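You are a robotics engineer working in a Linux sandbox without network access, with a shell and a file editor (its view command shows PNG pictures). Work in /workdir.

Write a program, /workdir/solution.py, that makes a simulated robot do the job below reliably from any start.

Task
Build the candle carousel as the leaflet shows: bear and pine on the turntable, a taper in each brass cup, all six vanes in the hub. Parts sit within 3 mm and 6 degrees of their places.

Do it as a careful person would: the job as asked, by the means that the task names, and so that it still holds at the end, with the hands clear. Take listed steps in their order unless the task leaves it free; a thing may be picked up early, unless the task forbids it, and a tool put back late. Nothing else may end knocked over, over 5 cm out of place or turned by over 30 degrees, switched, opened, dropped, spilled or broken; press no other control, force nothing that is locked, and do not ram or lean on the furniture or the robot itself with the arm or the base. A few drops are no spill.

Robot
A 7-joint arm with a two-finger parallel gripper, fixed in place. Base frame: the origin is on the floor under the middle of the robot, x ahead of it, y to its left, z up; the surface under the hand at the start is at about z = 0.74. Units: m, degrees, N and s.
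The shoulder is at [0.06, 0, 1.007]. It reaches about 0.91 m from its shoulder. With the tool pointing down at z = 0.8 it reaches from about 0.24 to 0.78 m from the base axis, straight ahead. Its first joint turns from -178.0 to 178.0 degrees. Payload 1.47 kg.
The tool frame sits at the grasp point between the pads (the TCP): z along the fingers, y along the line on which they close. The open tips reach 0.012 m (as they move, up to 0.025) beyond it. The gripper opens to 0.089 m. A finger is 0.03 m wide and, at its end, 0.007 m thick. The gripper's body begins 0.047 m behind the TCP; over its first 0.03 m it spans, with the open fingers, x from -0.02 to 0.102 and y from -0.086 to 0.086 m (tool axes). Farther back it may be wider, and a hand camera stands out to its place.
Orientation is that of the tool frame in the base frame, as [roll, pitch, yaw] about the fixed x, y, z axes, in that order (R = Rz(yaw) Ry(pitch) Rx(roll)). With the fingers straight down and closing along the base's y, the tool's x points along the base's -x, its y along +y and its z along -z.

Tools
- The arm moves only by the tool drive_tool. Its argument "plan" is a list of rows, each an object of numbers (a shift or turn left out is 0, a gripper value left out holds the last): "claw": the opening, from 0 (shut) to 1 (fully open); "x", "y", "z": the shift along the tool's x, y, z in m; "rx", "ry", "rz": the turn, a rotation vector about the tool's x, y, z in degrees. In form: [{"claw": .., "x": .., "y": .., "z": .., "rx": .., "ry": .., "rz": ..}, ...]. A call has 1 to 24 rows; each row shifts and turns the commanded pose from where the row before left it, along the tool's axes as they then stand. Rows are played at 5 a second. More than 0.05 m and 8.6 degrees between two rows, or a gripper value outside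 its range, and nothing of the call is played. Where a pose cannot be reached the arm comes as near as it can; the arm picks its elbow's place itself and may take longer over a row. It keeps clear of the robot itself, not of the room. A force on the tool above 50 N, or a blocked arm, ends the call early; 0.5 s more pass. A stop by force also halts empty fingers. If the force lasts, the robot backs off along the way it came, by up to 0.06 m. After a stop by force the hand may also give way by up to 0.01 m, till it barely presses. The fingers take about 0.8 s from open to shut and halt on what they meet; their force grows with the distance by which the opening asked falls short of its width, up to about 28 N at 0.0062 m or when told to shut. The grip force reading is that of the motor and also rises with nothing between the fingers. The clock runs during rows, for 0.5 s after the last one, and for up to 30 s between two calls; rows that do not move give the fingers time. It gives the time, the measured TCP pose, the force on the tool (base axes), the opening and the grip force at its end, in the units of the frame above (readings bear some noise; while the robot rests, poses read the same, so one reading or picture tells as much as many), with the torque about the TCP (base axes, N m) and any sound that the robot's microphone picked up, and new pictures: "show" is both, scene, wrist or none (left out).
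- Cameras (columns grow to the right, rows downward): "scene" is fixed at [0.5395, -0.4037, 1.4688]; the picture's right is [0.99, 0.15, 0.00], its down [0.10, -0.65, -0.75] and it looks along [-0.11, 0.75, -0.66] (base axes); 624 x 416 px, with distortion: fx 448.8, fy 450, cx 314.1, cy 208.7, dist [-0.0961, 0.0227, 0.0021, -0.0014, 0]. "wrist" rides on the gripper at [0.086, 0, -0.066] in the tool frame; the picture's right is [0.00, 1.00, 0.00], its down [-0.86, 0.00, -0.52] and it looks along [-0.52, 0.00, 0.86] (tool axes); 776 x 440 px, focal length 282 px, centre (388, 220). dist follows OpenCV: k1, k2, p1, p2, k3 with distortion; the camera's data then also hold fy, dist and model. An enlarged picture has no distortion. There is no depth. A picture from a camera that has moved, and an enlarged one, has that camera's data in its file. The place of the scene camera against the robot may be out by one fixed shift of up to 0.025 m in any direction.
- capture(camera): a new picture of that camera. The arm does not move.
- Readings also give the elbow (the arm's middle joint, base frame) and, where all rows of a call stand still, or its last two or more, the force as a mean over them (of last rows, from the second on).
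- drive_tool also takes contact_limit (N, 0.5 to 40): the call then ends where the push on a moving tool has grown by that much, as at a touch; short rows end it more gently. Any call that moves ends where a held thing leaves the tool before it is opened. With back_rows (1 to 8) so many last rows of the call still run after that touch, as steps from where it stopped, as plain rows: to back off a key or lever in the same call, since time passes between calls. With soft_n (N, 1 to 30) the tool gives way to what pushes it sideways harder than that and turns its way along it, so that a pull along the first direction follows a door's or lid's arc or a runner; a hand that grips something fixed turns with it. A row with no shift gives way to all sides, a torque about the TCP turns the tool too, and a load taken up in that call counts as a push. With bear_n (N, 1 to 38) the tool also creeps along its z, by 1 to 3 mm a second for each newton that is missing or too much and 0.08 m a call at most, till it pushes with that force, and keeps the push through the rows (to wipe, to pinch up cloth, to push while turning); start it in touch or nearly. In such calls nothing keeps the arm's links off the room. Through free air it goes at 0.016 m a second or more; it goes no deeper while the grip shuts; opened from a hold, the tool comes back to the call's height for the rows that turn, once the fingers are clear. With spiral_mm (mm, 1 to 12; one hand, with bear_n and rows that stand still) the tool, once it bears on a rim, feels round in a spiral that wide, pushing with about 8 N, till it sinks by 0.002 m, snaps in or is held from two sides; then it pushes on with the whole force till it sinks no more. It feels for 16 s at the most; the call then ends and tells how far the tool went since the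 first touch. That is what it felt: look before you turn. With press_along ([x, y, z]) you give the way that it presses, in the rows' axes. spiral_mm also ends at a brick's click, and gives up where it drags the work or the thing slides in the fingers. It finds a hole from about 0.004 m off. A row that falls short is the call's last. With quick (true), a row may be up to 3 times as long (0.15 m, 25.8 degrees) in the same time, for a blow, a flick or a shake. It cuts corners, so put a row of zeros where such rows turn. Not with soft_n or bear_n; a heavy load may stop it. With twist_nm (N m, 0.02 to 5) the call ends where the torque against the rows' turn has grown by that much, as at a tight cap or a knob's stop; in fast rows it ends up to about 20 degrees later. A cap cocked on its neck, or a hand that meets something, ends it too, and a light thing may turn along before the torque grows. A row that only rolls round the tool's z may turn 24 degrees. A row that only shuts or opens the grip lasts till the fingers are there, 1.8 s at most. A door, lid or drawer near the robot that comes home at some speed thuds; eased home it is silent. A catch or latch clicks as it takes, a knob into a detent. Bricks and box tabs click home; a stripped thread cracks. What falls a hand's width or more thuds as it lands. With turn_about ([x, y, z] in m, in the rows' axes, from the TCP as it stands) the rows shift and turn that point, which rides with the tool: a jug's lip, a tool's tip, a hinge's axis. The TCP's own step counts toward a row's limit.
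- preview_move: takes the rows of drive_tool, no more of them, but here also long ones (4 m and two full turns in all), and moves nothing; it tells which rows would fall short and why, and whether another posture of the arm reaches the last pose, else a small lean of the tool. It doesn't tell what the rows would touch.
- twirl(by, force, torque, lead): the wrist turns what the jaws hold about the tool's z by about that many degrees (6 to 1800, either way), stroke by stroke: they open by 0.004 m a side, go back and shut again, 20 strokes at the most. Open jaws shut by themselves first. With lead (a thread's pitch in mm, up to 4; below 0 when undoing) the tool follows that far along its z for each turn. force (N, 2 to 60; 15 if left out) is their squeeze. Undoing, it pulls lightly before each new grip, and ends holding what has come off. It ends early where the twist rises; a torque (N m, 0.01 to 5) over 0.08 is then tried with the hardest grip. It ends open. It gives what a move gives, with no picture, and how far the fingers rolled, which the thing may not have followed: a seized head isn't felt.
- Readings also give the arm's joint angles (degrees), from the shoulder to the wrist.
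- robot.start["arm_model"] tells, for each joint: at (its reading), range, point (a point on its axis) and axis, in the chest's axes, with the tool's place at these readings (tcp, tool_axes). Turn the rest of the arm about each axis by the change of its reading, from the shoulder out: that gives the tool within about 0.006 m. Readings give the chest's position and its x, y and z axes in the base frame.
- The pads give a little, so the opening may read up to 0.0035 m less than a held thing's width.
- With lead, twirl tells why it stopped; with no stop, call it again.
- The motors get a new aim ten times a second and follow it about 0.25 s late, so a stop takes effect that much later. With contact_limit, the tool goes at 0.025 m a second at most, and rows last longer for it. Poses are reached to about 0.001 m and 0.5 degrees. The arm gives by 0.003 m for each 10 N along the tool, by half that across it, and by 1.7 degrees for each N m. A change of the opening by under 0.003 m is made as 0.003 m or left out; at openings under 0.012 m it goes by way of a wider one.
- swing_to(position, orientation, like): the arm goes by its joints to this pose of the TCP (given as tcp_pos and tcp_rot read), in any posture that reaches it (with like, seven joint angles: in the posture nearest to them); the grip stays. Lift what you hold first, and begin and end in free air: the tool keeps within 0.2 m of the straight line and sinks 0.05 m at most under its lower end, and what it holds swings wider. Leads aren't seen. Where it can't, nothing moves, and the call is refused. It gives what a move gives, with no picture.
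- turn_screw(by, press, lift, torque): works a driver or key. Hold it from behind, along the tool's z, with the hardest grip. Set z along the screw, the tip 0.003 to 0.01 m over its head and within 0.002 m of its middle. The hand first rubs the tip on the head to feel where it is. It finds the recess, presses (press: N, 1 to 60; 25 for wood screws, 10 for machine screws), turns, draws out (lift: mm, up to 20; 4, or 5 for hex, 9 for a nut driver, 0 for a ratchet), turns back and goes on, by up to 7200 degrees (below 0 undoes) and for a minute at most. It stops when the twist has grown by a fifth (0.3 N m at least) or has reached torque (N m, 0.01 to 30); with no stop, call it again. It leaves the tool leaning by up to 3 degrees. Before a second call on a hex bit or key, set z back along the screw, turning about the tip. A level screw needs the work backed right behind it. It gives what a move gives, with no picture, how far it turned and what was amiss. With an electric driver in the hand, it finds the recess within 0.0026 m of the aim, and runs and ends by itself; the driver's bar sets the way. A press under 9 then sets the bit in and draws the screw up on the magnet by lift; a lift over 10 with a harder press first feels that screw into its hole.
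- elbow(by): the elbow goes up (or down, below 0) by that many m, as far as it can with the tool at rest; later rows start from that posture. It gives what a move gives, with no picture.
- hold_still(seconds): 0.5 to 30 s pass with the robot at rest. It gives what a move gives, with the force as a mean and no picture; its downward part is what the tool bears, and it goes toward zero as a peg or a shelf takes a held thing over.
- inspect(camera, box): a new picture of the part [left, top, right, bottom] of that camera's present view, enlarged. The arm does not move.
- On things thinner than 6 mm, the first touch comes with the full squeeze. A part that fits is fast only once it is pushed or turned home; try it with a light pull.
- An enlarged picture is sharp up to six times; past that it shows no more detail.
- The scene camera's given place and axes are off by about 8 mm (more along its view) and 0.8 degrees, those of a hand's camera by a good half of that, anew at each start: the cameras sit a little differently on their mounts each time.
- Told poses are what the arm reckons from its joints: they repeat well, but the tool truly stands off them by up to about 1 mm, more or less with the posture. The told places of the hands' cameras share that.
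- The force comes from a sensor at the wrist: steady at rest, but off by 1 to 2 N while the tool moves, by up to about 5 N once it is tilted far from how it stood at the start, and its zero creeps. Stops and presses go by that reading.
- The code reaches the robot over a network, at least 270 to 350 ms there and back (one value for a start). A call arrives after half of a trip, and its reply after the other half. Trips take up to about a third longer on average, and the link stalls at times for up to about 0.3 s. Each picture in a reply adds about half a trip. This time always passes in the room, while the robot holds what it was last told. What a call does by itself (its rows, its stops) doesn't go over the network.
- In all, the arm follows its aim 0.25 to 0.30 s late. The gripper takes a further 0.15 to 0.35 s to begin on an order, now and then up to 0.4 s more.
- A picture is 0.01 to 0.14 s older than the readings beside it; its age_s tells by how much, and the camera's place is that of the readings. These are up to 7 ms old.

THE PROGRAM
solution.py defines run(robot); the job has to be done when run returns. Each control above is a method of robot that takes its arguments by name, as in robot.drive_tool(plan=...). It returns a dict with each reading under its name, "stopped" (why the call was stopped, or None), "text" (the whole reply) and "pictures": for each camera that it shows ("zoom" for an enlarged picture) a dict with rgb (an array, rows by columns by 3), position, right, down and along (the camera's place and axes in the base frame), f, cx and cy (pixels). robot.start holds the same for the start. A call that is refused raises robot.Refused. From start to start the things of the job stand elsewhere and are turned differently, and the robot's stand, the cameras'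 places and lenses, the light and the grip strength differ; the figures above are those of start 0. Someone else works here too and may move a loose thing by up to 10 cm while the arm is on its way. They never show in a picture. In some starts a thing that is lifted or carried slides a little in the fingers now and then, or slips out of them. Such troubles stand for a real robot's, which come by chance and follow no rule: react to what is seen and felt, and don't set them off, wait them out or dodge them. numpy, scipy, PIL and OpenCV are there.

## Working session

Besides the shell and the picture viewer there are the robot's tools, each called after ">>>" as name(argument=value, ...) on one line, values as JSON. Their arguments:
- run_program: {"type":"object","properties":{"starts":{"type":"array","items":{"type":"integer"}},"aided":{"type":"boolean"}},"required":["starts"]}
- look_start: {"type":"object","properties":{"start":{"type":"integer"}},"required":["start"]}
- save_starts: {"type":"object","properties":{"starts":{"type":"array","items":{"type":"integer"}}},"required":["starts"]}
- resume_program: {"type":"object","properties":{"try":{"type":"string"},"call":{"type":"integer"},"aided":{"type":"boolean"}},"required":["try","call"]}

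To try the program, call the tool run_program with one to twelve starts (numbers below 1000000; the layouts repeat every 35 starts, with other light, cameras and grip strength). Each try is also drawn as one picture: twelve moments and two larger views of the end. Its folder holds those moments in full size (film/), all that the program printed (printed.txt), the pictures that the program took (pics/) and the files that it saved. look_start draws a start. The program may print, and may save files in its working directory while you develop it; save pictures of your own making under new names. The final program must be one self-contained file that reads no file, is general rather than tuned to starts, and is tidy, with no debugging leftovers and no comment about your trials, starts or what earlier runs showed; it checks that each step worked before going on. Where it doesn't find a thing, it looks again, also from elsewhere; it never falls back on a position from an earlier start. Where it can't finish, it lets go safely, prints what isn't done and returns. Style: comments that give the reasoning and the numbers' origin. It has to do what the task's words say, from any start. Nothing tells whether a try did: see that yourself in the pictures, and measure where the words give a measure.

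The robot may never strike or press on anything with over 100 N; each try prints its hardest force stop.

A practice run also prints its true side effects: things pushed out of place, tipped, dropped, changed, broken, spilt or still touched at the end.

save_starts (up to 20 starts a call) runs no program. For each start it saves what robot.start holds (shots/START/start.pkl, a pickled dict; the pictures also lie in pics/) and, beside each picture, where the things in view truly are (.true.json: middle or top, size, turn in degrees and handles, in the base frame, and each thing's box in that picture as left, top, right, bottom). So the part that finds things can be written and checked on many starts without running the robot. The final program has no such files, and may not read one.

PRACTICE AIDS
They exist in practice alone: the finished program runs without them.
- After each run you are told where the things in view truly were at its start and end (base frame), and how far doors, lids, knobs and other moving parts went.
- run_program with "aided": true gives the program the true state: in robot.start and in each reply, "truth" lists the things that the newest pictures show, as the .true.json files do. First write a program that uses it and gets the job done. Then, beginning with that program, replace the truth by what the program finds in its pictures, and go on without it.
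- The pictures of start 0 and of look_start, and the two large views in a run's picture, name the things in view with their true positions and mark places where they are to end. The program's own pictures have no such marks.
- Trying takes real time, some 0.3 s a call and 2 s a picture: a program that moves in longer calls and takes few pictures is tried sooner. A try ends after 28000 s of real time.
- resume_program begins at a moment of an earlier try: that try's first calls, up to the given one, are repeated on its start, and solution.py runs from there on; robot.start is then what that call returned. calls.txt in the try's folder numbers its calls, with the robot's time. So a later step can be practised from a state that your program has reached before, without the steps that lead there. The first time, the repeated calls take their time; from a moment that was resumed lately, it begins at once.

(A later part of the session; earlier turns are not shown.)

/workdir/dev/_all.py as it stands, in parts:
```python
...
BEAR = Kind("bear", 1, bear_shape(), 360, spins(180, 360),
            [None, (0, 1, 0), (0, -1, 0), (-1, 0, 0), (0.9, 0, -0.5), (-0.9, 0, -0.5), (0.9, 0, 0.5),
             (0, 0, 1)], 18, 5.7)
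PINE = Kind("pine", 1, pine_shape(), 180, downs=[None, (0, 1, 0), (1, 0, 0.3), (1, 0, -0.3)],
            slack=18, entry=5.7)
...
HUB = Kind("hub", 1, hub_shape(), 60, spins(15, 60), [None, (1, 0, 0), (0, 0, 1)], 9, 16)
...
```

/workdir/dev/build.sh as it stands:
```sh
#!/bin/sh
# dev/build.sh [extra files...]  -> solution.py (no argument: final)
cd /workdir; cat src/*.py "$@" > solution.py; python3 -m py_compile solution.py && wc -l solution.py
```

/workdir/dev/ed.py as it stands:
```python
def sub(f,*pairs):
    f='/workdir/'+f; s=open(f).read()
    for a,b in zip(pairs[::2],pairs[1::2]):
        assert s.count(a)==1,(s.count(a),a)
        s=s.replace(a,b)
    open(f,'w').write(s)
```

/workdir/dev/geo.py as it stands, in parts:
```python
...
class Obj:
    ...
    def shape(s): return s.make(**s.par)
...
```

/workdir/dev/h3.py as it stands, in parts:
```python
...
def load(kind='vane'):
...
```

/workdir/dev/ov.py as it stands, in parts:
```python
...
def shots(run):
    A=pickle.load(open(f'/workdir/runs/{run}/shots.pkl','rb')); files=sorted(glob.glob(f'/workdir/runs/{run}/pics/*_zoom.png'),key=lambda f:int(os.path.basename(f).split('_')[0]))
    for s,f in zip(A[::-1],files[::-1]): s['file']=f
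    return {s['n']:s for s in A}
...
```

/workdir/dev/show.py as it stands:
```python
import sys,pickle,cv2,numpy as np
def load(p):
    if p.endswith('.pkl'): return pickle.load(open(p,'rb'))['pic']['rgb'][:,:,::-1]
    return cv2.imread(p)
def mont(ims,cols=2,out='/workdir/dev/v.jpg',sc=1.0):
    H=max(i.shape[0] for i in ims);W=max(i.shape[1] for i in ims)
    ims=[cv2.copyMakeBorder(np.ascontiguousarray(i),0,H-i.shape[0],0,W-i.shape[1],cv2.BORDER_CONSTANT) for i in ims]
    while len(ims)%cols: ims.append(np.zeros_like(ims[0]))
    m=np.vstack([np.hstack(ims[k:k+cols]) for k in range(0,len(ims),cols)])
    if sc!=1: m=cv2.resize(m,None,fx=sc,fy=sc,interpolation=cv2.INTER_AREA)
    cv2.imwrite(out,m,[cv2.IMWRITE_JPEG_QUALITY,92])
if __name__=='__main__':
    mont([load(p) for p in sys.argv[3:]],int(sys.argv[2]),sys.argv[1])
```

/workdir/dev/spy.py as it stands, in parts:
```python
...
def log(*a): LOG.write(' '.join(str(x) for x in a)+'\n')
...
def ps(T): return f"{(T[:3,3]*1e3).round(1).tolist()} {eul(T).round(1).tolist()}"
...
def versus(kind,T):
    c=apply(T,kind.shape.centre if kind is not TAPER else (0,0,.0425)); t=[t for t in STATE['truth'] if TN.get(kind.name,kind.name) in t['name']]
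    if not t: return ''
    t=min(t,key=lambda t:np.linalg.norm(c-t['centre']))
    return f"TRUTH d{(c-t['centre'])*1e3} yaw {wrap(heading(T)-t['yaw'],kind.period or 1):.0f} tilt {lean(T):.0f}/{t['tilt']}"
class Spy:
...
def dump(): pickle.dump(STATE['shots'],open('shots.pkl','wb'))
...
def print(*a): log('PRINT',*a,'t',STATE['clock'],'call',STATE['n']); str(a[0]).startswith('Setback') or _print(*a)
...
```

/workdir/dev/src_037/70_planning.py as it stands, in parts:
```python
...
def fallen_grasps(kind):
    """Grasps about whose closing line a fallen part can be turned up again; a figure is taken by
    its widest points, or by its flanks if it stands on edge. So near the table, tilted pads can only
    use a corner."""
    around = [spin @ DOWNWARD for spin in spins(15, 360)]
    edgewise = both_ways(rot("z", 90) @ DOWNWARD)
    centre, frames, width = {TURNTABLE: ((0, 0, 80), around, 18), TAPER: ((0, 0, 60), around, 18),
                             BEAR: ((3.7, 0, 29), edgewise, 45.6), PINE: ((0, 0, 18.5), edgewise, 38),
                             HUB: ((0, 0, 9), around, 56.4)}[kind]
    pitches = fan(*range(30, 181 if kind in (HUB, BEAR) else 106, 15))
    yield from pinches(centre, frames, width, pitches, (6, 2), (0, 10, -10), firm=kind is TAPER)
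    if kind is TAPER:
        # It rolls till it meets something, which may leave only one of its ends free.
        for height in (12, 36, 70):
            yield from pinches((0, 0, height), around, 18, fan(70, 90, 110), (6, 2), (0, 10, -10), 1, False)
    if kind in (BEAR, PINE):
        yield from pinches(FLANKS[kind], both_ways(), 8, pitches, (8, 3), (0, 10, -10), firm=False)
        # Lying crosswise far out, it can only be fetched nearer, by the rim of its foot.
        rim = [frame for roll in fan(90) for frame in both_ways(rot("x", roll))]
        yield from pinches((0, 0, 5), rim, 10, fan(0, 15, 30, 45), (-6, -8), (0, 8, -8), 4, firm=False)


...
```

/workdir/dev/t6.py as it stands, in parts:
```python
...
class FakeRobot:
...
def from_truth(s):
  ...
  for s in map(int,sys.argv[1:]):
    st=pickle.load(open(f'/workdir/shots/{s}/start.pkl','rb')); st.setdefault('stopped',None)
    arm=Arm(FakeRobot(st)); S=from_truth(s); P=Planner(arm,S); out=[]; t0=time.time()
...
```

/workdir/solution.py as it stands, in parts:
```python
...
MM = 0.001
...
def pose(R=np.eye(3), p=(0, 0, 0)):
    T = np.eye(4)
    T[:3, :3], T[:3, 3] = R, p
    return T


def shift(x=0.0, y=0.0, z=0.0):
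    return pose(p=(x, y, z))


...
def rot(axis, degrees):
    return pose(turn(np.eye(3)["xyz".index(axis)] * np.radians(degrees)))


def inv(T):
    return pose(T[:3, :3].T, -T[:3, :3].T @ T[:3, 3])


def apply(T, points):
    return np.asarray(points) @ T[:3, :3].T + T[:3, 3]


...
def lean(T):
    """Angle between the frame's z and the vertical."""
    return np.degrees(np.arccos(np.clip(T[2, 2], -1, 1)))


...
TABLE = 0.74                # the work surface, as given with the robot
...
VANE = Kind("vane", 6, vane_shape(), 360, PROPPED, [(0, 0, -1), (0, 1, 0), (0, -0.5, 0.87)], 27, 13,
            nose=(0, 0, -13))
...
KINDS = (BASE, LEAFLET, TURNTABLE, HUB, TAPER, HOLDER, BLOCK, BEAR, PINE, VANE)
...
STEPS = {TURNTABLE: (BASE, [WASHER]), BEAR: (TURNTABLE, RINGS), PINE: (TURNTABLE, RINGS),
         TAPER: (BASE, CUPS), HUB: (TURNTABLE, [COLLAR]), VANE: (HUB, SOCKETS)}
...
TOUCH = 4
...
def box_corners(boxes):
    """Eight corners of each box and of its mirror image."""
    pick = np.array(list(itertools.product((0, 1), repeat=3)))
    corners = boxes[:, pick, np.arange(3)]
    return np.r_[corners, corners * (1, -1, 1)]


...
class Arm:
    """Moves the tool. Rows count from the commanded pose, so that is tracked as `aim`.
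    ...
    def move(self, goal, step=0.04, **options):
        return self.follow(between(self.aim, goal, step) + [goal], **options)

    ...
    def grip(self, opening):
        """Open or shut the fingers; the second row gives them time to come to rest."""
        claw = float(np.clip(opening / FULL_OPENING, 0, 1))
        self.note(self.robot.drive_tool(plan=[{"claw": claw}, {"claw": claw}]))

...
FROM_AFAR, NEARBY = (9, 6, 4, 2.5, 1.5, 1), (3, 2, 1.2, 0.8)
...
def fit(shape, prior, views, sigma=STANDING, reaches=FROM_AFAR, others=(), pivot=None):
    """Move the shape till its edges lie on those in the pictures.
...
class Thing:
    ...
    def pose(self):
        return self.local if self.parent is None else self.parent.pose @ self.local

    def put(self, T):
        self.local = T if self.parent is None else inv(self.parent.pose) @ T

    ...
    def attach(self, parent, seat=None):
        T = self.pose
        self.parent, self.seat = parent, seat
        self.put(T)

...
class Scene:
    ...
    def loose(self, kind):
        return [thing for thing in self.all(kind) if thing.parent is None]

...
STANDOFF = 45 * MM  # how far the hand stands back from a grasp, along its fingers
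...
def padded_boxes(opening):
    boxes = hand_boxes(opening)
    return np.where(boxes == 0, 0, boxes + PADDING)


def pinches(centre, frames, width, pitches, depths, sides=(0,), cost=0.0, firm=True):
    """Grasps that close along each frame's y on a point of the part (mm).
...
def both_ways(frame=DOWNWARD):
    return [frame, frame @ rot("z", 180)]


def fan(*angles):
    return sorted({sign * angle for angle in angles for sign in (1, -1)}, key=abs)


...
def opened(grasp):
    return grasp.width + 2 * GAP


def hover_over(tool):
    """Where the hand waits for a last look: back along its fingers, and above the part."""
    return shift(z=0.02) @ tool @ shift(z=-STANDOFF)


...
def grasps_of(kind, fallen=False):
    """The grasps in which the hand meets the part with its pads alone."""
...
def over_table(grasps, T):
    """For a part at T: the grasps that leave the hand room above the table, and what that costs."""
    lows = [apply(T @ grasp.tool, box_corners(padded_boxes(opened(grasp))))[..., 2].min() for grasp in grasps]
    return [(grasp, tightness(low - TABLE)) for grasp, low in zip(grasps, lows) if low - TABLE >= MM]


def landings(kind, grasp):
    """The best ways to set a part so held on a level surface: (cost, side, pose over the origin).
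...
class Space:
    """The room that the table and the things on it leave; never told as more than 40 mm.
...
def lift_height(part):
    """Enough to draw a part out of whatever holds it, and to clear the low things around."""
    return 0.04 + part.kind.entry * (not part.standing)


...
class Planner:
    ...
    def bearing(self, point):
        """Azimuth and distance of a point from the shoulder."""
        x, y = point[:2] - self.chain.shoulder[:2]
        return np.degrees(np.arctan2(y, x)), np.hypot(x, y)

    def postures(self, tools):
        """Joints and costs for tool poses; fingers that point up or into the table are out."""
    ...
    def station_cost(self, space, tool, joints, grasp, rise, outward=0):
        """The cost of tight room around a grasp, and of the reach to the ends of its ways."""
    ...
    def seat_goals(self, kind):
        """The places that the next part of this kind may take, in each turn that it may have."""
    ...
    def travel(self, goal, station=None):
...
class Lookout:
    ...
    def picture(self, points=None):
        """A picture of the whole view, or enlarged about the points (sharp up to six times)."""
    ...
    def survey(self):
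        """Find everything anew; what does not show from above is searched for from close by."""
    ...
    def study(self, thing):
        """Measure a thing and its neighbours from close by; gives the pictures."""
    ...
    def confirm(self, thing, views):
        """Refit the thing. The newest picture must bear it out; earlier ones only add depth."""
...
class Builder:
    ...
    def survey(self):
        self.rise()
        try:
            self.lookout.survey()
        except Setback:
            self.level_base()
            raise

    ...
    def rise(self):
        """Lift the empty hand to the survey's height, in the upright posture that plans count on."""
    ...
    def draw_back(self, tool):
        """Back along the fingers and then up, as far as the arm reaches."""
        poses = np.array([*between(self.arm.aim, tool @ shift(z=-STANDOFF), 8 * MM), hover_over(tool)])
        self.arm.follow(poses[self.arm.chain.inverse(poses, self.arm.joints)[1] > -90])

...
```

View /workdir/dev/v.jpg

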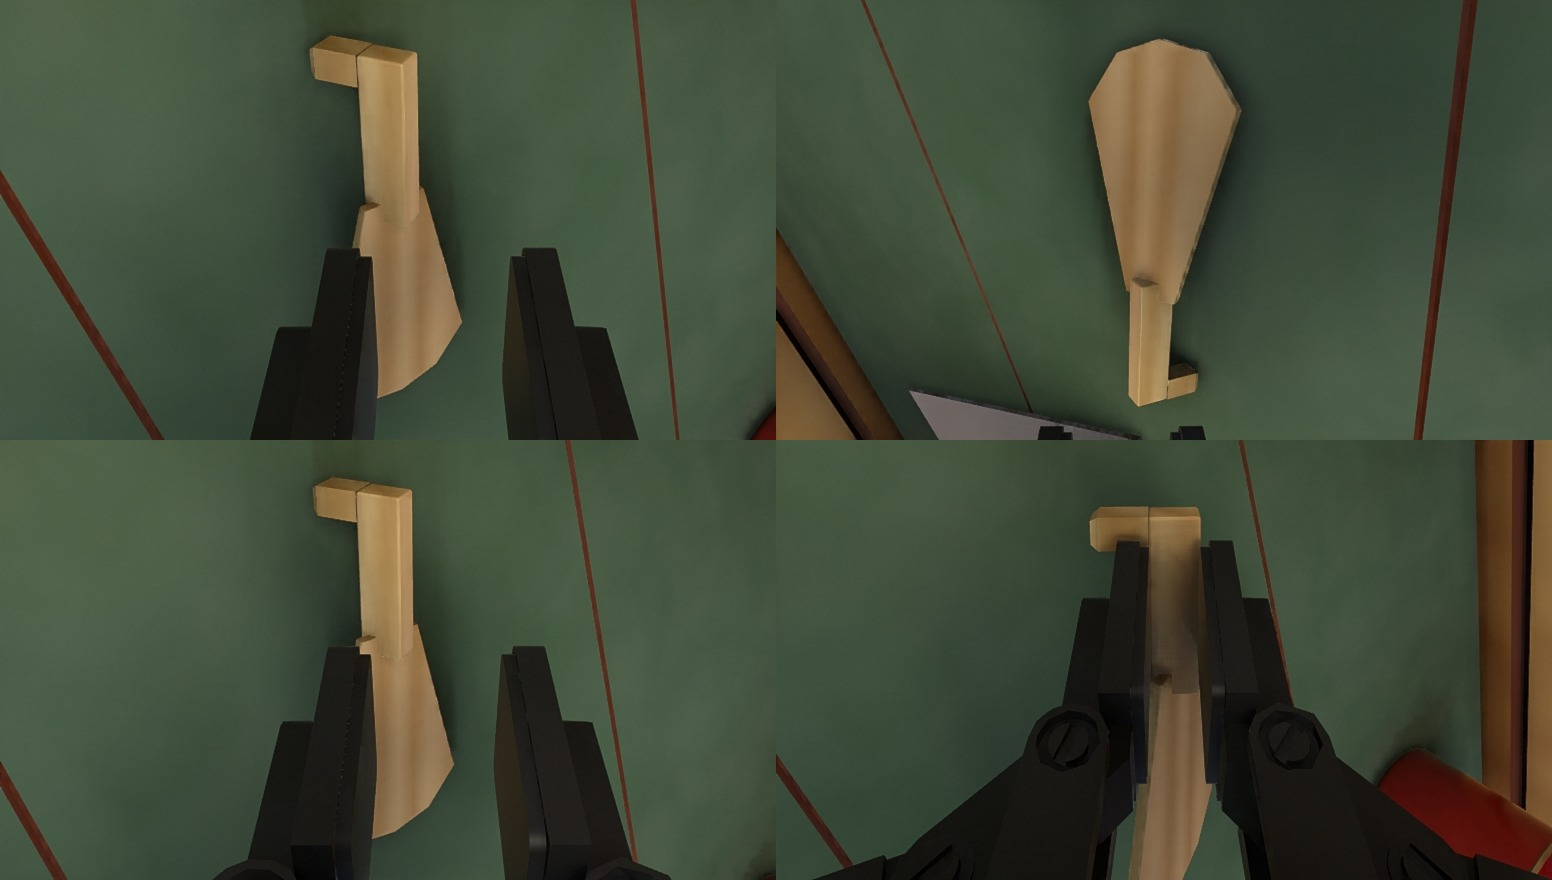

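```bash
cd /workdir; cp solution.py dev/solution_037.py; cat > dev/farvane.py <<'EOF'

# ---- development only: grasps on the farthest vane ----
def run(robot):
    B=Builder(Spy(robot)); arm,P,L=B.arm,B.planner,B.lookout
    try:
        B.survey()
        #        roll pitch x depth side steps
        for V in ((66,8,20,3.5,0,(0,)),(66,8,20,3.5,0,(18,15,12,9,0)),(66,8,20,3.5,2,(0,)),(66,8,20,3.5,-2,(0,)),
                  (66,8,24,3.5,0,(0,)),(80,16,24,0.5,0,(0,)),(73,8,22,2,0,(0,)),(66,8,20,5.5,0,(0,)),(60,8,20,3.5,0,(0,))):
            roll,pitch,x,depth,side,steps=V; log('VARIANT',V)
            try:
                v=max(B.scene.loose(VANE),key=lambda p:P.bearing(p.centre)[1]); views=L.study(v)
                width=np.abs(rot("x",roll)[1,1:3])@(7.8,12)
                G=[g for s in (1,-1) for g in pinches((x,0,6),[rot('x',s*roll)@both_ways()[1]],width,fan(pitch),(depth,),firm=False)]
                lows=[apply(v.pose@g.tool,box_corners(padded_boxes(opened(g))))[...,2].min() for g in G]
                g=G[int(np.argmax(lows))]; planned=v.pose@g.tool
                log('  low',(max(lows)-TABLE)*1e3,ps(planned),'vane',ps(v.pose))
                arm.grip(opened(g)); P.travel(hover_over(planned),planned)
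                views.append(L.picture(v.corners)); L.confirm(v,views)
                tool=v.pose@g.tool@shift(y=side*MM)
                arm.move(tool@shift(z=-STANDOFF)); arm.move(tool,5*MM,contact_limit=1.5*TOUCH)
                near=apply(v.pose,np.array([(-8,-15,-18),(45,15,25)])*MM)
                view=L.picture(near); F=fit(VANE.shape,v.pose,[view],NEARBY,NEARBY[2:]) if 0 else None
                log('  MISS',(inv(arm.pose)@tool)[:3,3]*1e3,'pic',STATE['n'])
                for w in steps:
                    arm.grip(w*MM); L.picture(near)
                    log('  SHUT',w,'opening',round(arm.opening*1e3,1),'hand off',(inv(tool)@arm.pose)[:3,3]*1e3,'pic',STATE['n'],versus(VANE,v.pose))
                arm.grip(opened(g)); B.draw_back(tool); dump()
            except B.setbacks as e:
                log('  SETBACK',e); B.survey()
        B.rise()
    except Exception: log(traceback.format_exc())
    dump()
EOF
dev/build.sh dev/spy.py dev/farvane.py; python3 -c "import ast;ast.parse(open('/workdir/solution.py').read())"
cat > dev/u8.py <<'EOF'
# coverage of the planner for fallen parts far out: u8.py kind:rest ...
from t6 import *
import lib
K={k.name:k for k in KINDS}
def setup(s,kind):
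    st=pickle.load(open(f'/workdir/shots/{s}/start.pkl','rb')); st.setdefault('stopped',None)
    arm=Arm(FakeRobot(st)); S=from_truth(s); P=Planner(arm,S)
    for k in STEPS:
        if k is kind: break
        for part in S.loose(k):
            g=min(P.seat_goals(k),key=lambda g:g.cost); part.put(g.pose); part.attach(*g.home)
    return S,P
for a in sys.argv[1:]:
    name,rest=a.split(':'); kind=K[name]; S,P=setup(10,kind); part=S.loose(kind)[0]
    for r in (.74,.78,.83):
        out=[]
        for yaw in range(0,360,30):
            T=shift(.06)@rot('z',72)@shift(r,0,TABLE)@rot('z',yaw)@shift(*-apply(kind.rests[int(rest)],kind.shape.centre)[:2])@kind.rests[int(rest)]
            part.put(T); sp=Space(S,part)
            G=[g for g,_ in over_table(grasps_of(kind,lean(T)>45),T) if landings(kind,g)]
            tools=T@np.array([g.tool for g in G]); J,C=P.postures(tools)
            ok=next((k for k in np.argsort(C)[:40] if C[k]<np.inf and P.station_cost(sp,tools[k],J[k],G[k],lift_height(part))<np.inf),None)
            out.append('.' if ok is None else 'X')
        print(a,r,''.join(out),flush=True)
EOF
(OMP_NUM_THREADS=1 dev/py u8.py pine:1 pine:2 pine:3 taper:1 bear:1 bear:3 bear:4 hub:1 vane:0 vane:1 vane:2 > /tmp/cov0.txt 2>&1 &); sleep 45; cat /tmp/cov0.txt; cat dev/lib.py | head -12
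```

```text
3057 solution.py
pine:1 0.74 ..XXXXXXXXX.
pine:1 0.78 ..XXXXXXXX..
pine:1 0.83 ...XXXX.....
pine:2 0.74 ....XXXXX...
pine:2 0.78 ....XXXXX...
pine:2 0.83 .....XXX....
pine:3 0.74 XXX.XXXXX.XX
pine:3 0.78 XXX.XXXXX.XX
pine:3 0.83 XX...XXX...X
taper:1 0.74 XXXXXXXXXXXX
taper:1 0.78 XXX..XXXXXXX
taper:1 0.83 XX...XXXX..X
bear:1 0.74 XXXXXXXXXXXX
bear:1 0.78 XXXXXX.XXXXX
bear:1 0.83 ..XXX...XXX.
bear:3 0.74 XXX.XXXXX.XX
bear:3 0.78 XXX.XXXXX.XX
import glob,os
_src=''.join(open(f).read() for f in sorted(glob.glob('/workdir/src/*.py')))
open('/workdir/dev/_all.py','w').write(_src)
exec(compile(_src,'/workdir/dev/_all.py','exec'))
import pickle,time,sys,json
sys.path.insert(0,'/workdir/dev')
from show import mont
np.set_printoptions(precision=1,suppress=True,linewidth=170)
def overlay(v,bodies,im=None,others=()):
    im=v.rgb[:,:,::-1].copy() if im is None else im
    for sh,T in bodies:
        e=Edges(sh,T,v,0.001,others)
```

```bash
cd /workdir; dev/py - <<'EOF'
from ed import sub
sub('src/70_planning.py','''    pitches = fan(*range(30, 181 if kind in (HUB, BEAR) else 106, 15))
''','''    # Far out the fingers lean outward, so from beyond its foot if that points to the robot.
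    pitches = fan(*range(30, {HUB: 181, BEAR: 181, PINE: 151}.get(kind, 106), 15))
''', '''fan(70, 90, 110), (6, 2)''','''fan(70, 90, 110, 130), (6, 2)''')
EOF
sed -n '/^def fallen_grasps/,/^def opened/p' src/70_planning.py; (OMP_NUM_THREADS=1 dev/py u8.py pine:1 pine:2 pine:3 taper:1 > /tmp/cov1.txt 2>&1 &); sleep 1
```

```text
def fallen_grasps(kind):
    """Grasps about whose closing line a fallen part can be turned up again; a figure is taken by
    its widest points, or by its flanks if it stands on edge. So near the table, tilted pads can only
    use a corner."""
    around = [spin @ DOWNWARD for spin in spins(15, 360)]
    edgewise = both_ways(rot("z", 90) @ DOWNWARD)
    centre, frames, width = {TURNTABLE: ((0, 0, 80), around, 18), TAPER: ((0, 0, 60), around, 18),
                             BEAR: ((3.7, 0, 29), edgewise, 45.6), PINE: ((0, 0, 18.5), edgewise, 38),
                             HUB: ((0, 0, 9), around, 56.4)}[kind]
    # Far out the fingers lean outward, so from beyond its foot if that points to the robot.
    pitches = fan(*range(30, {HUB: 181, BEAR: 181, PINE: 151}.get(kind, 106), 15))
    yield from pinches(centre, frames, width, pitches, (6, 2), (0, 10, -10), firm=kind is TAPER)
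    if kind is TAPER:
        # It rolls till it meets something, which may leave only one of its ends free.
        for height in (12, 36, 70):
            yield from pinches((0, 0, height), around, 18, fan(70, 90, 110, 130), (6, 2), (0, 10, -10), 1, False)
    if kind in (BEAR, PINE):
        yield from pinches(FLANKS[kind], both_ways(), 8, pitches, (8, 3), (0, 10, -10), firm=False)
        # Lying crosswise far out, it can only be fetched nearer, by the rim of its foot.
        rim = [frame for roll in fan(90) for frame in both_ways(rot("x", roll))]
        yield from pinches((0, 0, 5), rim, 10, fan(0, 15, 30, 45), (-6, -8), (0, 8, -8), 4, firm=False)


def opened(grasp):
```

>>> run_program(starts=[570,605,500], aided=true)

```text
start 570: the program ran to its end; ended at 411 s after 239 calls; force stops 0; side effects: none; picture: runs/038_start570/film.png
truly, at the start (base frame, m): carousel base middle [0.41, 0.339, 0.779], turned -43.0 degrees; carousel turntable middle [0.118, 0.583, 0.815], turned -45.0 degrees; fretwork bear middle [0.32, 0.682, 0.762], turned 164.0 degrees; fretwork pine middle [0.21, 0.632, 0.774], turned -113.0 degrees; beeswax taper middle [0.698, -0.016, 0.788], turned -44.0 degrees; beeswax taper middle [0.736, 0.024, 0.788], turned -44.0 degrees; beeswax taper middle [0.775, 0.063, 0.788], turned -44.0 degrees; vane hub middle [0.714, 0.166, 0.749], turned -178.0 degrees; carousel vane middle [0.182, 0.436, 0.763], turned 143.0 degrees; carousel vane middle [0.221, 0.488, 0.763], turned 143.0 degrees; carousel vane middle [0.5, 0.54, 0.747], turned -17.0 degrees; carousel vane middle [0.588, 0.422, 0.747], turned 128.0 degrees; carousel vane middle [0.585, 0.119, 0.747], turned 10.0 degrees; carousel vane middle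 [0.812, 0.343, 0.747], turned -55.0 degrees; vane holder middle [0.534, 0.208, 0.752], turned -45.0 degrees; vane holder middle [0.253, 0.465, 0.752], turned 143.0 degrees
truly, at the end (base frame, m): carousel base middle [0.41, 0.339, 0.779], turned -43.0 degrees; carousel turntable middle [0.118, 0.583, 0.815], turned -45.0 degrees; fretwork bear middle [0.32, 0.682, 0.762], turned 164.0 degrees; fretwork pine middle [0.21, 0.632, 0.774], turned -113.0 degrees; beeswax taper middle [0.698, -0.016, 0.788], turned -44.0 degrees; beeswax taper middle [0.736, 0.024, 0.788], turned -44.0 degrees; beeswax taper middle [0.775, 0.063, 0.788], turned -44.0 degrees; vane hub middle [0.714, 0.166, 0.749], turned -178.0 degrees; carousel vane middle [0.182, 0.436, 0.763], turned 143.0 degrees; carousel vane middle [0.221, 0.488, 0.763], turned 143.0 degrees; carousel vane middle [0.5, 0.54, 0.747], turned -17.0 degrees; carousel vane middle [0.588, 0.422, 0.747], turned 128.0 degrees; carousel vane middle [0.585, 0.119, 0.747], turned 10.0 degrees; carousel vane middle [0.797, 0.33, 0.747], turned -55.0 degrees; vane holder middle [0.534, 0.208, 0.752], turned -45.0 degrees

start 605: the program ran to its end; ended at 368 s after 224 calls; force stops 0; side effects: none; picture: runs/038_start605/film.png
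truly, at the start (base frame, m): carousel base middle [0.41, 0.339, 0.779], turned -43.0 degrees; carousel turntable middle [0.118, 0.583, 0.815], turned -45.0 degrees; fretwork bear middle [0.32, 0.682, 0.762], turned 164.0 degrees; fretwork pine middle [0.21, 0.632, 0.774], turned -113.0 degrees; beeswax taper middle [0.698, -0.016, 0.788], turned -44.0 degrees; beeswax taper middle [0.736, 0.024, 0.788], turned -44.0 degrees; beeswax taper middle [0.775, 0.063, 0.788], turned -44.0 degrees; vane hub middle [0.714, 0.166, 0.749], turned -178.0 degrees; carousel vane middle [0.182, 0.436, 0.763], turned 143.0 degrees; carousel vane middle [0.221, 0.488, 0.763], turned 143.0 degrees; carousel vane middle [0.5, 0.54, 0.747], turned -17.0 degrees; carousel vane middle [0.588, 0.422, 0.747], turned 128.0 degrees; carousel vane middle [0.585, 0.119, 0.747], turned 10.0 degrees; carousel vane middle [0.812, 0.343, 0.747], turned -55.0 degrees; vane holder middle [0.534, 0.208, 0.752], turned -45.0 degrees; vane holder middle [0.253, 0.465, 0.752], turned 143.0 degrees
truly, at the end (base frame, m): carousel base middle [0.41, 0.339, 0.779], turned -43.0 degrees; carousel turntable middle [0.118, 0.583, 0.815], turned -45.0 degrees; fretwork bear middle [0.32, 0.682, 0.762], turned 164.0 degrees; fretwork pine middle [0.21, 0.632, 0.774], turned -113.0 degrees; beeswax taper middle [0.698, -0.016, 0.788], turned -44.0 degrees; beeswax taper middle [0.736, 0.024, 0.788], turned -44.0 degrees; beeswax taper middle [0.775, 0.063, 0.788], turned -44.0 degrees; vane hub middle [0.714, 0.166, 0.749], turned -178.0 degrees; carousel vane middle [0.182, 0.436, 0.763], turned 143.0 degrees; carousel vane middle [0.221, 0.488, 0.763], turned 143.0 degrees; carousel vane middle [0.5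, 0.54, 0.747], turned -17.0 degrees; carousel vane middle [0.588, 0.422, 0.747], turned 128.0 degrees; carousel vane middle [0.585, 0.119, 0.747], turned 10.0 degrees; carousel vane middle [0.799, 0.332, 0.747], turned -60.0 degrees; vane holder middle [0.534, 0.208, 0.752], turned -45.0 degrees

start 500: the program ran to its end; ended at 687 s after 336 calls; force stops 0; side effects: none; picture: runs/038_start500/film.png
truly, at the start (base frame, m): carousel base middle [0.41, 0.339, 0.779], turned -43.0 degrees; carousel turntable middle [0.118, 0.583, 0.815], turned -45.0 degrees; fretwork bear middle [0.32, 0.682, 0.762], turned 164.0 degrees; fretwork pine middle [0.21, 0.632, 0.774], turned -113.0 degrees; beeswax taper middle [0.698, -0.016, 0.788], turned -44.0 degrees; beeswax taper middle [0.736, 0.024, 0.788], turned -44.0 degrees; beeswax taper middle [0.775, 0.063, 0.788], turned -44.0 degrees; vane hub middle [0.714, 0.166, 0.749], turned -178.0 degrees; carousel vane middle [0.182, 0.436, 0.763], turned 143.0 degrees; carousel vane middle [0.221, 0.488, 0.763], turned 143.0 degrees; carousel vane middle [0.5, 0.54, 0.747], turned -17.0 degrees; carousel vane middle [0.588, 0.422, 0.747], turned 128.0 degrees; carousel vane middle [0.585, 0.119, 0.747], turned 10.0 degrees; carousel vane middle [0.812, 0.343, 0.747], turned -55.0 degrees; vane holder middle [0.253, 0.465, 0.752], turned 143.0 degrees
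truly, at the end (base frame, m): carousel base middle [0.41, 0.339, 0.779], turned -43.0 degrees; carousel turntable middle [0.118, 0.583, 0.815], turned -45.0 degrees; fretwork bear middle [0.32, 0.682, 0.762], turned 164.0 degrees; fretwork pine middle [0.21, 0.632, 0.774], turned -113.0 degrees; beeswax taper middle [0.698, -0.016, 0.788], turned -44.0 degrees; beeswax taper middle [0.736, 0.024, 0.788], turned -44.0 degrees; beeswax taper middle [0.775, 0.063, 0.788], turned -44.0 degrees; vane hub middle [0.714, 0.166, 0.749], turned -178.0 degrees; carousel vane middle [0.182, 0.436, 0.763], turned 143.0 degrees; carousel vane middle [0.221, 0.488, 0.763], turned 143.0 degrees; carousel vane middle [0.5, 0.54, 0.747], turned -17.0 degrees; carousel vane middle [0.588, 0.422, 0.747], turned 128.0 degrees; carousel vane middle [0.585, 0.119, 0.747], turned 10.0 degrees; carousel vane middle [0.798, 0.266, 0.753], turned -75.0 degrees; vane holder middle [0.253, 0.465, 0.752], turned 143.0 degrees; vane holder middle [0.534, 0.208, 0.752], turned -45.0 degrees
```

```bash
cd /workdir; cp dev/solution_037.py solution.py; cat /tmp/cov0.txt | tail -20; echo; cat /tmp/cov1.txt; for r in 570 605 500; do echo == $r; grep -E "^VARIANT|  low|MISS|SHUT|SETBACK|Trace|Error" runs/038_start$r/log.txt | sed -e 's/ vane \[.*//' -e 's/TRUTH//' | cut -c1-130; done
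```

```text
bear:1 0.78 XXXXXX.XXXXX
bear:1 0.83 ..XXX...XXX.
bear:3 0.74 XXX.XXXXX.XX
bear:3 0.78 XXX.XXXXX.XX
bear:3 0.83 XX...XXX...X
bear:4 0.74 XXX.XXXXX.XX
bear:4 0.78 XXX.XXXXX.XX
bear:4 0.83 XX...XXX...X
hub:1 0.74 XXXXXXXXXXXX
hub:1 0.78 XXXXXXXXXXXX
hub:1 0.83 XXXXXXXXXXXX
vane:0 0.74 XXXXXXXXXXXX
vane:0 0.78 XXXXXXXXXXXX
vane:0 0.83 XXXXXX.XXXXX
vane:1 0.74 XXXXXXXXXXXX
vane:1 0.78 XXX.......XX
vane:1 0.83 X..........X
vane:2 0.74 XXXXXXXXXXXX
vane:2 0.78 XXXXX...XX..
vane:2 0.83 .XXX........

pine:1 0.74 ..XXXXXXXXXX
pine:1 0.78 ..XXXXXXXXXX
pine:1 0.83 ...XXXX.XXX.
pine:2 0.74 XXX.XXXXX.XX
pine:2 0.78 XX..XXXXX..X
pine:2 0.83 X....XXX....
pine:3 0.74 XXX.XXXXX.XX
pine:3 0.78 XXX.XXXXX.XX
pine:3 0.83 XX...XXX...X
taper:1 0.74 XXXXXXXXXXXX
taper:1 0.78 XXX..XXXXXXX
taper:1 0.83 XXX..XXXX..X
== 570
VARIANT (66, 8, 20, 3.5, 0, (0,))
  low 2.158844153632433 [785.9, 363.1, 773.5] [146.9, -2.2, 120.9]
  MISS [-0.2  0.6  0.1] pic 63
  SHUT 0 opening 12.9 hand off [ 0.4  0.5 -0.8] pic 65  d[ 1.   0.8 -0.9] yaw 1 tilt 33/46
VARIANT (66, 8, 20, 3.5, 0, (18, 15, 12, 9, 0))
  low 2.261943686635348 [785.1, 362.0, 773.6] [146.8, -2.4, 120.6]
  MISS [-0.3  0.1  0.7] pic 83
  SHUT 18 opening 17.5 hand off [ 0.6 -0.5 -0.1] pic 85  d[0.  0.6 1.1] yaw -0 tilt 33/33
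  SHUT 15 opening 14.4 hand off [ 0.6 -0.5 -0.2] pic 87  d[0.  0.6 1.1] yaw -0 tilt 33/33
  SHUT 12 opening 19.4 hand off [ 0.8 -0.4 -0. ] pic 89  d[ 1.   0.6 -0.9] yaw 2 tilt 33/47
  SHUT 9 opening 12.9 hand off [ 0.7 -0.3  0.4] pic 91  d[ 1.   0.6 -0.9] yaw 2 tilt 33/47
  SHUT 0 opening 12.9 hand off [ 0.7 -0.4  0.3] pic 93  d[ 1.   0.6 -0.9] yaw 2 tilt 33/47
VARIANT (66, 8, 20, 3.5, 2, (0,))
  low 1.712635331763912 [783.1, 361.0, 773.0] [146.7, -2.2, 119.8]
  MISS [-0.2  0.7 -1.1] pic 111
  SHUT 0 opening 12.5 hand off [ 0.4 -0.1  0.4] pic 113  d[-0.1  0.1 -2.3] yaw 3 tilt 33/51
VARIANT (66, 8, 20, 3.5, -2, (0,))
  low 2.0462469833619767 [780.8, 359.2, 773.4] [146.8, -2.3, 119.9]
  MISS [ 0.2  0.3 -0.1] pic 131
  SHUT 0 opening 12.9 hand off [ 0.1  1.3 -1. ] pic 133  d[ 1.6  1.4 -2.1] yaw 1 tilt 33/47
VARIANT (66, 8, 24, 3.5, 0, (0,))
  low 1.3004793502057188 [777.9, 352.8, 772.6] [146.8, -2.2, 121.4]
  MISS [-0.4 -0.3  0.3] pic 151
  SHUT 0 opening 13.3 hand off [ 0.5  1.  -0.7] pic 153  d[-1.1 -1.1 -1.2] yaw -0 tilt 33/43
VARIANT (80, 16, 24, 0.5, 0, (0,))
  low 0.6049362316653539 [770.3, 351.0, 771.0] [132.9, 2.0, 116.8]
  MISS [0.  1.1 0.3] pic 171
  SHUT 0 opening 12.5 hand off [-0.  -0.7 -0.6] pic 173  d[ 0.9  0.5 -0.3] yaw -0 tilt 33/40
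VARIANT (73, 8, 22, 2, 0, (0,))
  low 1.1212572367945706 [772.4, 349.5, 772.4] [139.8, -2.8, 124.3]
  MISS [ 0.3  0.4 -0.4] pic 192
  SHUT 0 opening 12.5 hand off [0.  0.4 0.1] pic 194  d[ 0.2 -0.7 -1.2] yaw -1 tilt 33/42
VARIANT (66, 8, 20, 5.5, 0, (0,))
  low 0.36580436432376295 [774.2, 352.6, 771.7] [146.7, -2.3, 126.2]
  MISS [-0.1  0.9 -0.5] pic 212
  SHUT 0 opening 14.1 hand off [ 0.2 -0.5  0.3] pic 214  d[1.1 1.1 0.9] yaw 1 tilt 33/35
VARIANT (60, 8, 20, 3.5, 0, (0,))
  low 3.032142779670788 [774.7, 352.7, 774.0] [152.7, -1.8, 126.8]
  MISS [ 0.2 -0.5  0.2] pic 232
  SHUT 0 opening 12.2 hand off [-0.2  0.5 -0.3] pic 234  d[ 2.9  3.7 -6.5] yaw 5 tilt 33/66
== 605
VARIANT (66, 8, 20, 3.5, 0, (0,))
  low 2.0732137736781953 [785.6, 363.3, 773.4] [146.8, -2.3, 120.8]
  MISS [ 1.7 -3.6  1. ] pic 60
  SHUT 0 opening 0.0 hand off [-1.3  6.7 -3.3] pic 62  d[-3.3 -2.1 -1. ] yaw 3 tilt 33/47
VARIANT (66, 8, 20, 3.5, 0, (18, 15, 12, 9, 0))
  low 2.28531627498485 [786.6, 362.6, 773.7] [146.9, -2.5, 120.7]
  MISS [-0.5 -1.1  0.2] pic 76
  SHUT 18 opening 18.0 hand off [ 0.5  1.1 -0.2] pic 78  d[0.6 0.2 1. ] yaw 0 tilt 34/33
  SHUT 15 opening 14.8 hand off [ 0.5  1.1 -0.2] pic 80  d[-0.4  0.2 -0. ] yaw 0 tilt 34/35
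  SHUT 12 opening 12.8 hand off [ 0.5  1.3 -0.4] pic 82  d[-1.4 -0.8 -1. ] yaw 1 tilt 34/45
  SHUT 9 opening 12.4 hand off [ 0.3  1.1 -0.3] pic 84  d[-0.4  0.2 -1. ] yaw 3 tilt 34/47
  SHUT 0 opening 12.4 hand off [-0.1  0.9 -0.5] pic 86  d[-0.4  1.2 -1. ] yaw 3 tilt 34/47
VARIANT (66, 8, 20, 3.5, 2, (0,))
  low 2.1099023324129274 [785.8, 362.5, 773.5] [146.9, -2.3, 119.5]
  MISS [ 0.6  0.6 -0.5] pic 104
  SHUT 0 opening 12.8 hand off [-0.1  0.3 -0.1] pic 106  d[-2.6 -1.5 -1. ] yaw 1 tilt 34/46
VARIANT (66, 8, 20, 3.5, -2, (0,))
  low 1.9644359711118442 [787.5, 363.2, 773.3] [146.8, -2.3, 119.7]
  MISS [-1.2 -0.7 -0.3] pic 120
  SHUT 0 opening 12.0 hand off [ 1.2  1.4 -0.8] pic 122  d[ 3.2  1.3 -3.3] yaw 4 tilt 34/57
VARIANT (66, 8, 24, 3.5, 0, (0,))
  low 1.493744169924649 [784.5, 357.9, 772.9] [146.7, -2.4, 116.8]
  MISS [-0.2 -0.4  0.6] pic 140
  SHUT 0 opening 12.8 hand off [ 0.4  1.6 -1.2] pic 142  d[-1.9  0.1 -1.2] yaw 1 tilt 34/46
VARIANT (80, 16, 24, 0.5, 0, (0,))
  low 1.0309932674803512 [776.2, 355.9, 771.4] [133.1, 1.8, 111.2]
  MISS [ 0.8 -0.3  0.4] pic 162
  SHUT 0 opening 12.0 hand off [-0.8  0.3 -0.4] pic 164  d[-0.8 -0.4 -0.1] yaw 1 tilt 33/40
VARIANT (73, 8, 22, 2, 0, (0,))
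  low 1.5591606331594177 [779.6, 356.1, 772.9] [140.1, -2.9, 118.2]
  MISS [ 0.9  0.5 -0.2] pic 181
  SHUT 0 opening 12.4 hand off [-0.5  0.3 -0.3] pic 183  d[-0.4  0.9 -0.9] yaw 0 tilt 34/43
VARIANT (66, 8, 20, 5.5, 0, (0,))
  low 0.2667523166443031 [781.4, 358.0, 771.6] [146.9, -2.3, 119.9]
  MISS [-0.6  1.  -0.5] pic 199
  SHUT 0 opening 14.0 hand off [ 0.6 -0.9  0.3] pic 201  d[1.2 0.5 0.9] yaw -1 tilt 34/32
VARIANT (60, 8, 20, 3.5, 0, (0,))
  low 3.130208079377028 [780.7, 357.7, 774.1] [152.7, -1.8, 121.0]
  MISS [-0.2  1.  -0.1] pic 217
  SHUT 0 opening 12.4 hand off [ 0.1 -0.7  0. ] pic 219  d[ 2.9  3.1 -4.4] yaw 6 tilt 33/66
== 500
VARIANT (66, 8, 20, 3.5, 0, (0,))
  low 2.0509124900325304 [786.1, 361.6, 773.4] [146.9, -2.1, 120.8]
  MISS [ 0.1 -0.3 -0.2] pic 62
  SHUT 0 opening 12.1 hand off [-0.   0.3  0.2] pic 64  d[ 2.1  0.1 -3.2] yaw 5 tilt 34/57
VARIANT (66, 8, 20, 3.5, 0, (18, 15, 12, 9, 0))
  low 2.337549075995482 [784.5, 360.7, 773.7] [147.0, -2.2, 115.8]
  MISS [-0.4 -0.1  0.8] pic 82
  SHUT 18 opening 18.0 hand off [ 0.3  1.1 -0.5] pic 84  d[ 0.7 -1.8  1.2] yaw 0 tilt 34/33
  SHUT 15 opening 14.7 hand off [ 0.3 -0.3 -0.2] pic 86  d[ 0.7 -0.8  1.2] yaw 0 tilt 34/33
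  SHUT 12 opening 12.8 hand off [ 0.4 -0.2 -0.3] pic 88  d[ 0.7 -0.8 -0.8] yaw 2 tilt 34/47
  SHUT 9 opening 12.8 hand off [ 0.3 -0.2 -0.4] pic 90  d[ 0.7 -0.8 -0.8] yaw 2 tilt 34/47
  SHUT 0 opening 12.8 hand off [ 0.3 -0.2 -0.4] pic 92  d[ 0.7 -0.8 -0.8] yaw 2 tilt 34/47
VARIANT (66, 8, 20, 3.5, 2, (0,))
  low 2.4295226759034616 [782.8, 360.0, 773.8] [147.1, -2.2, 114.5]
  MISS [-0.1 -0.4 -1.3] pic 109
  SHUT 0 opening 0.0 hand off [0.3 0.5 1.3] pic 111  d[ 8.5 71.7 -4.7] yaw 14 tilt 34/90
VARIANT (66, 8, 20, 3.5, -2, (0,))
  SETBACK a vane is no longer where it was
VARIANT (66, 8, 24, 3.5, 0, (0,))
  low -2.155649888300637 [802.2, 294.6, 768.6] [-156.8, 2.6, 101.5]
  SETBACK the place is out of reach
VARIANT (80, 16, 24, 0.5, 0, (0,))
  low 3.997111326241365 [798.6, 290.1, 773.0] [-170.6, -6.3, 102.3]
  SETBACK the place is out of reach
VARIANT (73, 8, 22, 2, 0, (0,))
  low 1.3800759349120728 [799.6, 295.9, 770.9] [-163.6, 2.2, 102.4]
  SETBACK the place is out of reach
VARIANT (66, 8, 20, 5.5, 0, (0,))
  low -4.500527217844219 [800.6, 298.1, 766.3] [-156.8, 2.9, 101.3]
  SETBACK the place is out of reach
VARIANT (60, 8, 20, 3.5, 0, (0,))
  low -4.432457667538747 [803.2, 298.6, 766.9] [-151.0, 3.0, 100.7]
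  SETBACK the place is out of reach
```

```bash
cd /workdir; grep -E "^      #(5[2-9]|6[0-4]) " runs/038_start605/log.txt | cut -c1-200; echo; grep -E "^      #(10[3-9]|11[0-3]) " runs/038_start500/log.txt | cut -c1-200; dev/py - <<'EOF'
from ov import *
ims=[]
for run,ns in (('038_start605',(60,62)),('038_start500',(109,111)),('038_start570',(63,65))):
    A=shots(run)
    for n in ns: ims.append(cv2.imread(A[n]['file']))
mont(ims,2,'/workdir/dev/v.jpg',0.8)
EOF
```

```text
      #52 inspect [433, 129, 582, 214]
      #53 drive t122.0 n2 [0.652, 0.3885, 0.8563] [-179.9, -50.1, 24.6] w0.0228 F[-0.2, -0.2, -0.4] q[46, 40, -7, 107, 33, -17, -18] ''
      #54 swing t123.2 n0 [0.6523, 0.3883, 0.8784] [-179.9, -50.1, 24.6] w0.0228 F[-0.1, 0.1, -0.3] q[49, 37, -10, 107, 34, -14, -18] ''
      #55 swing t126.0 n0 [0.7656, 0.3495, 0.8781] [147.0, -2.3, 120.7] w0.0228 F[-0.2, -0.4, 0.0] q[24, 50, 3, 72, 6, 26, -100] ''
      #56 swing t127.1 n0 [0.7671, 0.3493, 0.8327] [146.7, -2.3, 120.7] w0.0228 F[-0.3, 0.2, -0.4] q[23, 54, 4, 72, 6, 21, -100] ''
      #57 inspect [214, 165, 501, 327]
      #58 drive t129.0 n2 [0.7647, 0.3477, 0.8101] [146.5, -2.4, 120.7] w0.0228 F[-0.1, -0.3, -0.1] q[23, 56, 5, 73, 6, 18, -101] ''
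      #59 drive t131.8 n10 [0.7887, 0.3625, 0.7761] [146.4, -2.3, 120.7] w0.0228 F[-0.2, -0.3, -0.2] q[24, 67, 4, 58, 5, 22, -100] ''
      #60 inspect [275, 243, 437, 334]
      #61 drive t134.2 n2 [0.7897, 0.3633, 0.7798] [146.0, -2.4, 120.7] w0.0 F[1.6, 0.4, 2.7] q[24, 67, 4, 58, 5, 22, -100] ''
      #62 inspect [262, 235, 426, 328]
      #63 drive t136.5 n2 [0.7887, 0.3625, 0.7758] [146.7, -2.3, 120.6] w0.022 F[0.1, -0.2, -0.4] q[24, 67, 4, 58, 5, 22, -100] ''
      #64 drive t138.9 n7 [0.7651, 0.3488, 0.8313] [146.6, -2.3, 120.6] w0.022 F[0.2, 0.1, -0.5] q[24, 54, 3, 73, 7, 21, -101] ''

      #103 swing t194.0 n0 [0.6454, 0.2642, 0.8785] [-180.0, -49.9, 24.5] w0.0224 F[0.7, 0.1, 0.3] q[22, 26, 2, 126, 2, -22, -2] ''
      #104 swing t196.8 n0 [0.7611, 0.3483, 0.8789] [147.2, -2.0, 114.4] w0.0224 F[0.3, 0.0, 0.0] q[25, 48, 2, 74, -1, 25, -87] ''
      #105 swing t198.7 n0 [0.7619, 0.3482, 0.8331] [147.2, -2.1, 114.3] w0.0224 F[0.3, -0.2, 0.2] q[25, 53, 2, 74, -1, 20, -87] ''
      #106 inspect [232, 163, 512, 321]
      #107 drive t201.4 n2 [0.7618, 0.3499, 0.8114] [147.2, -2.6, 114.7] w0.0224 F[-0.4, 0.2, 0.0] q[24, 55, 3, 73, -1, 18, -88] ''
      #108 drive t205.0 n10 [0.7854, 0.3621, 0.7734] [147.1, -2.4, 114.6] w0.0224 F[0.6, -0.3, 0.4] q[25, 66, 2, 59, -2, 21, -87] ''
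      #109 inspect [300, 243, 450, 329]
      #110 drive t207.2 n2 [0.7855, 0.362, 0.7739] [147.0, -2.4, 114.6] w0.0 F[0.6, -0.1, 0.2] q[25, 66, 2, 59, -2, 21, -87] ''
      #111 inspect [299, 242, 449, 327]
      #112 drive t209.5 n2 [0.7855, 0.362, 0.7739] [147.0, -2.4, 114.6] w0.022 F[0.4, 0.0, 0.2] q[25, 66, 2, 59, -2, 21, -87] ''
      #113 drive t212.0 n7 [0.7634, 0.3488, 0.8341] [147.0, -2.4, 114.6] w0.022 F[0.4, -0.6, 0.3] q[24, 53, 3, 74, -2, 20, -87] ''
```

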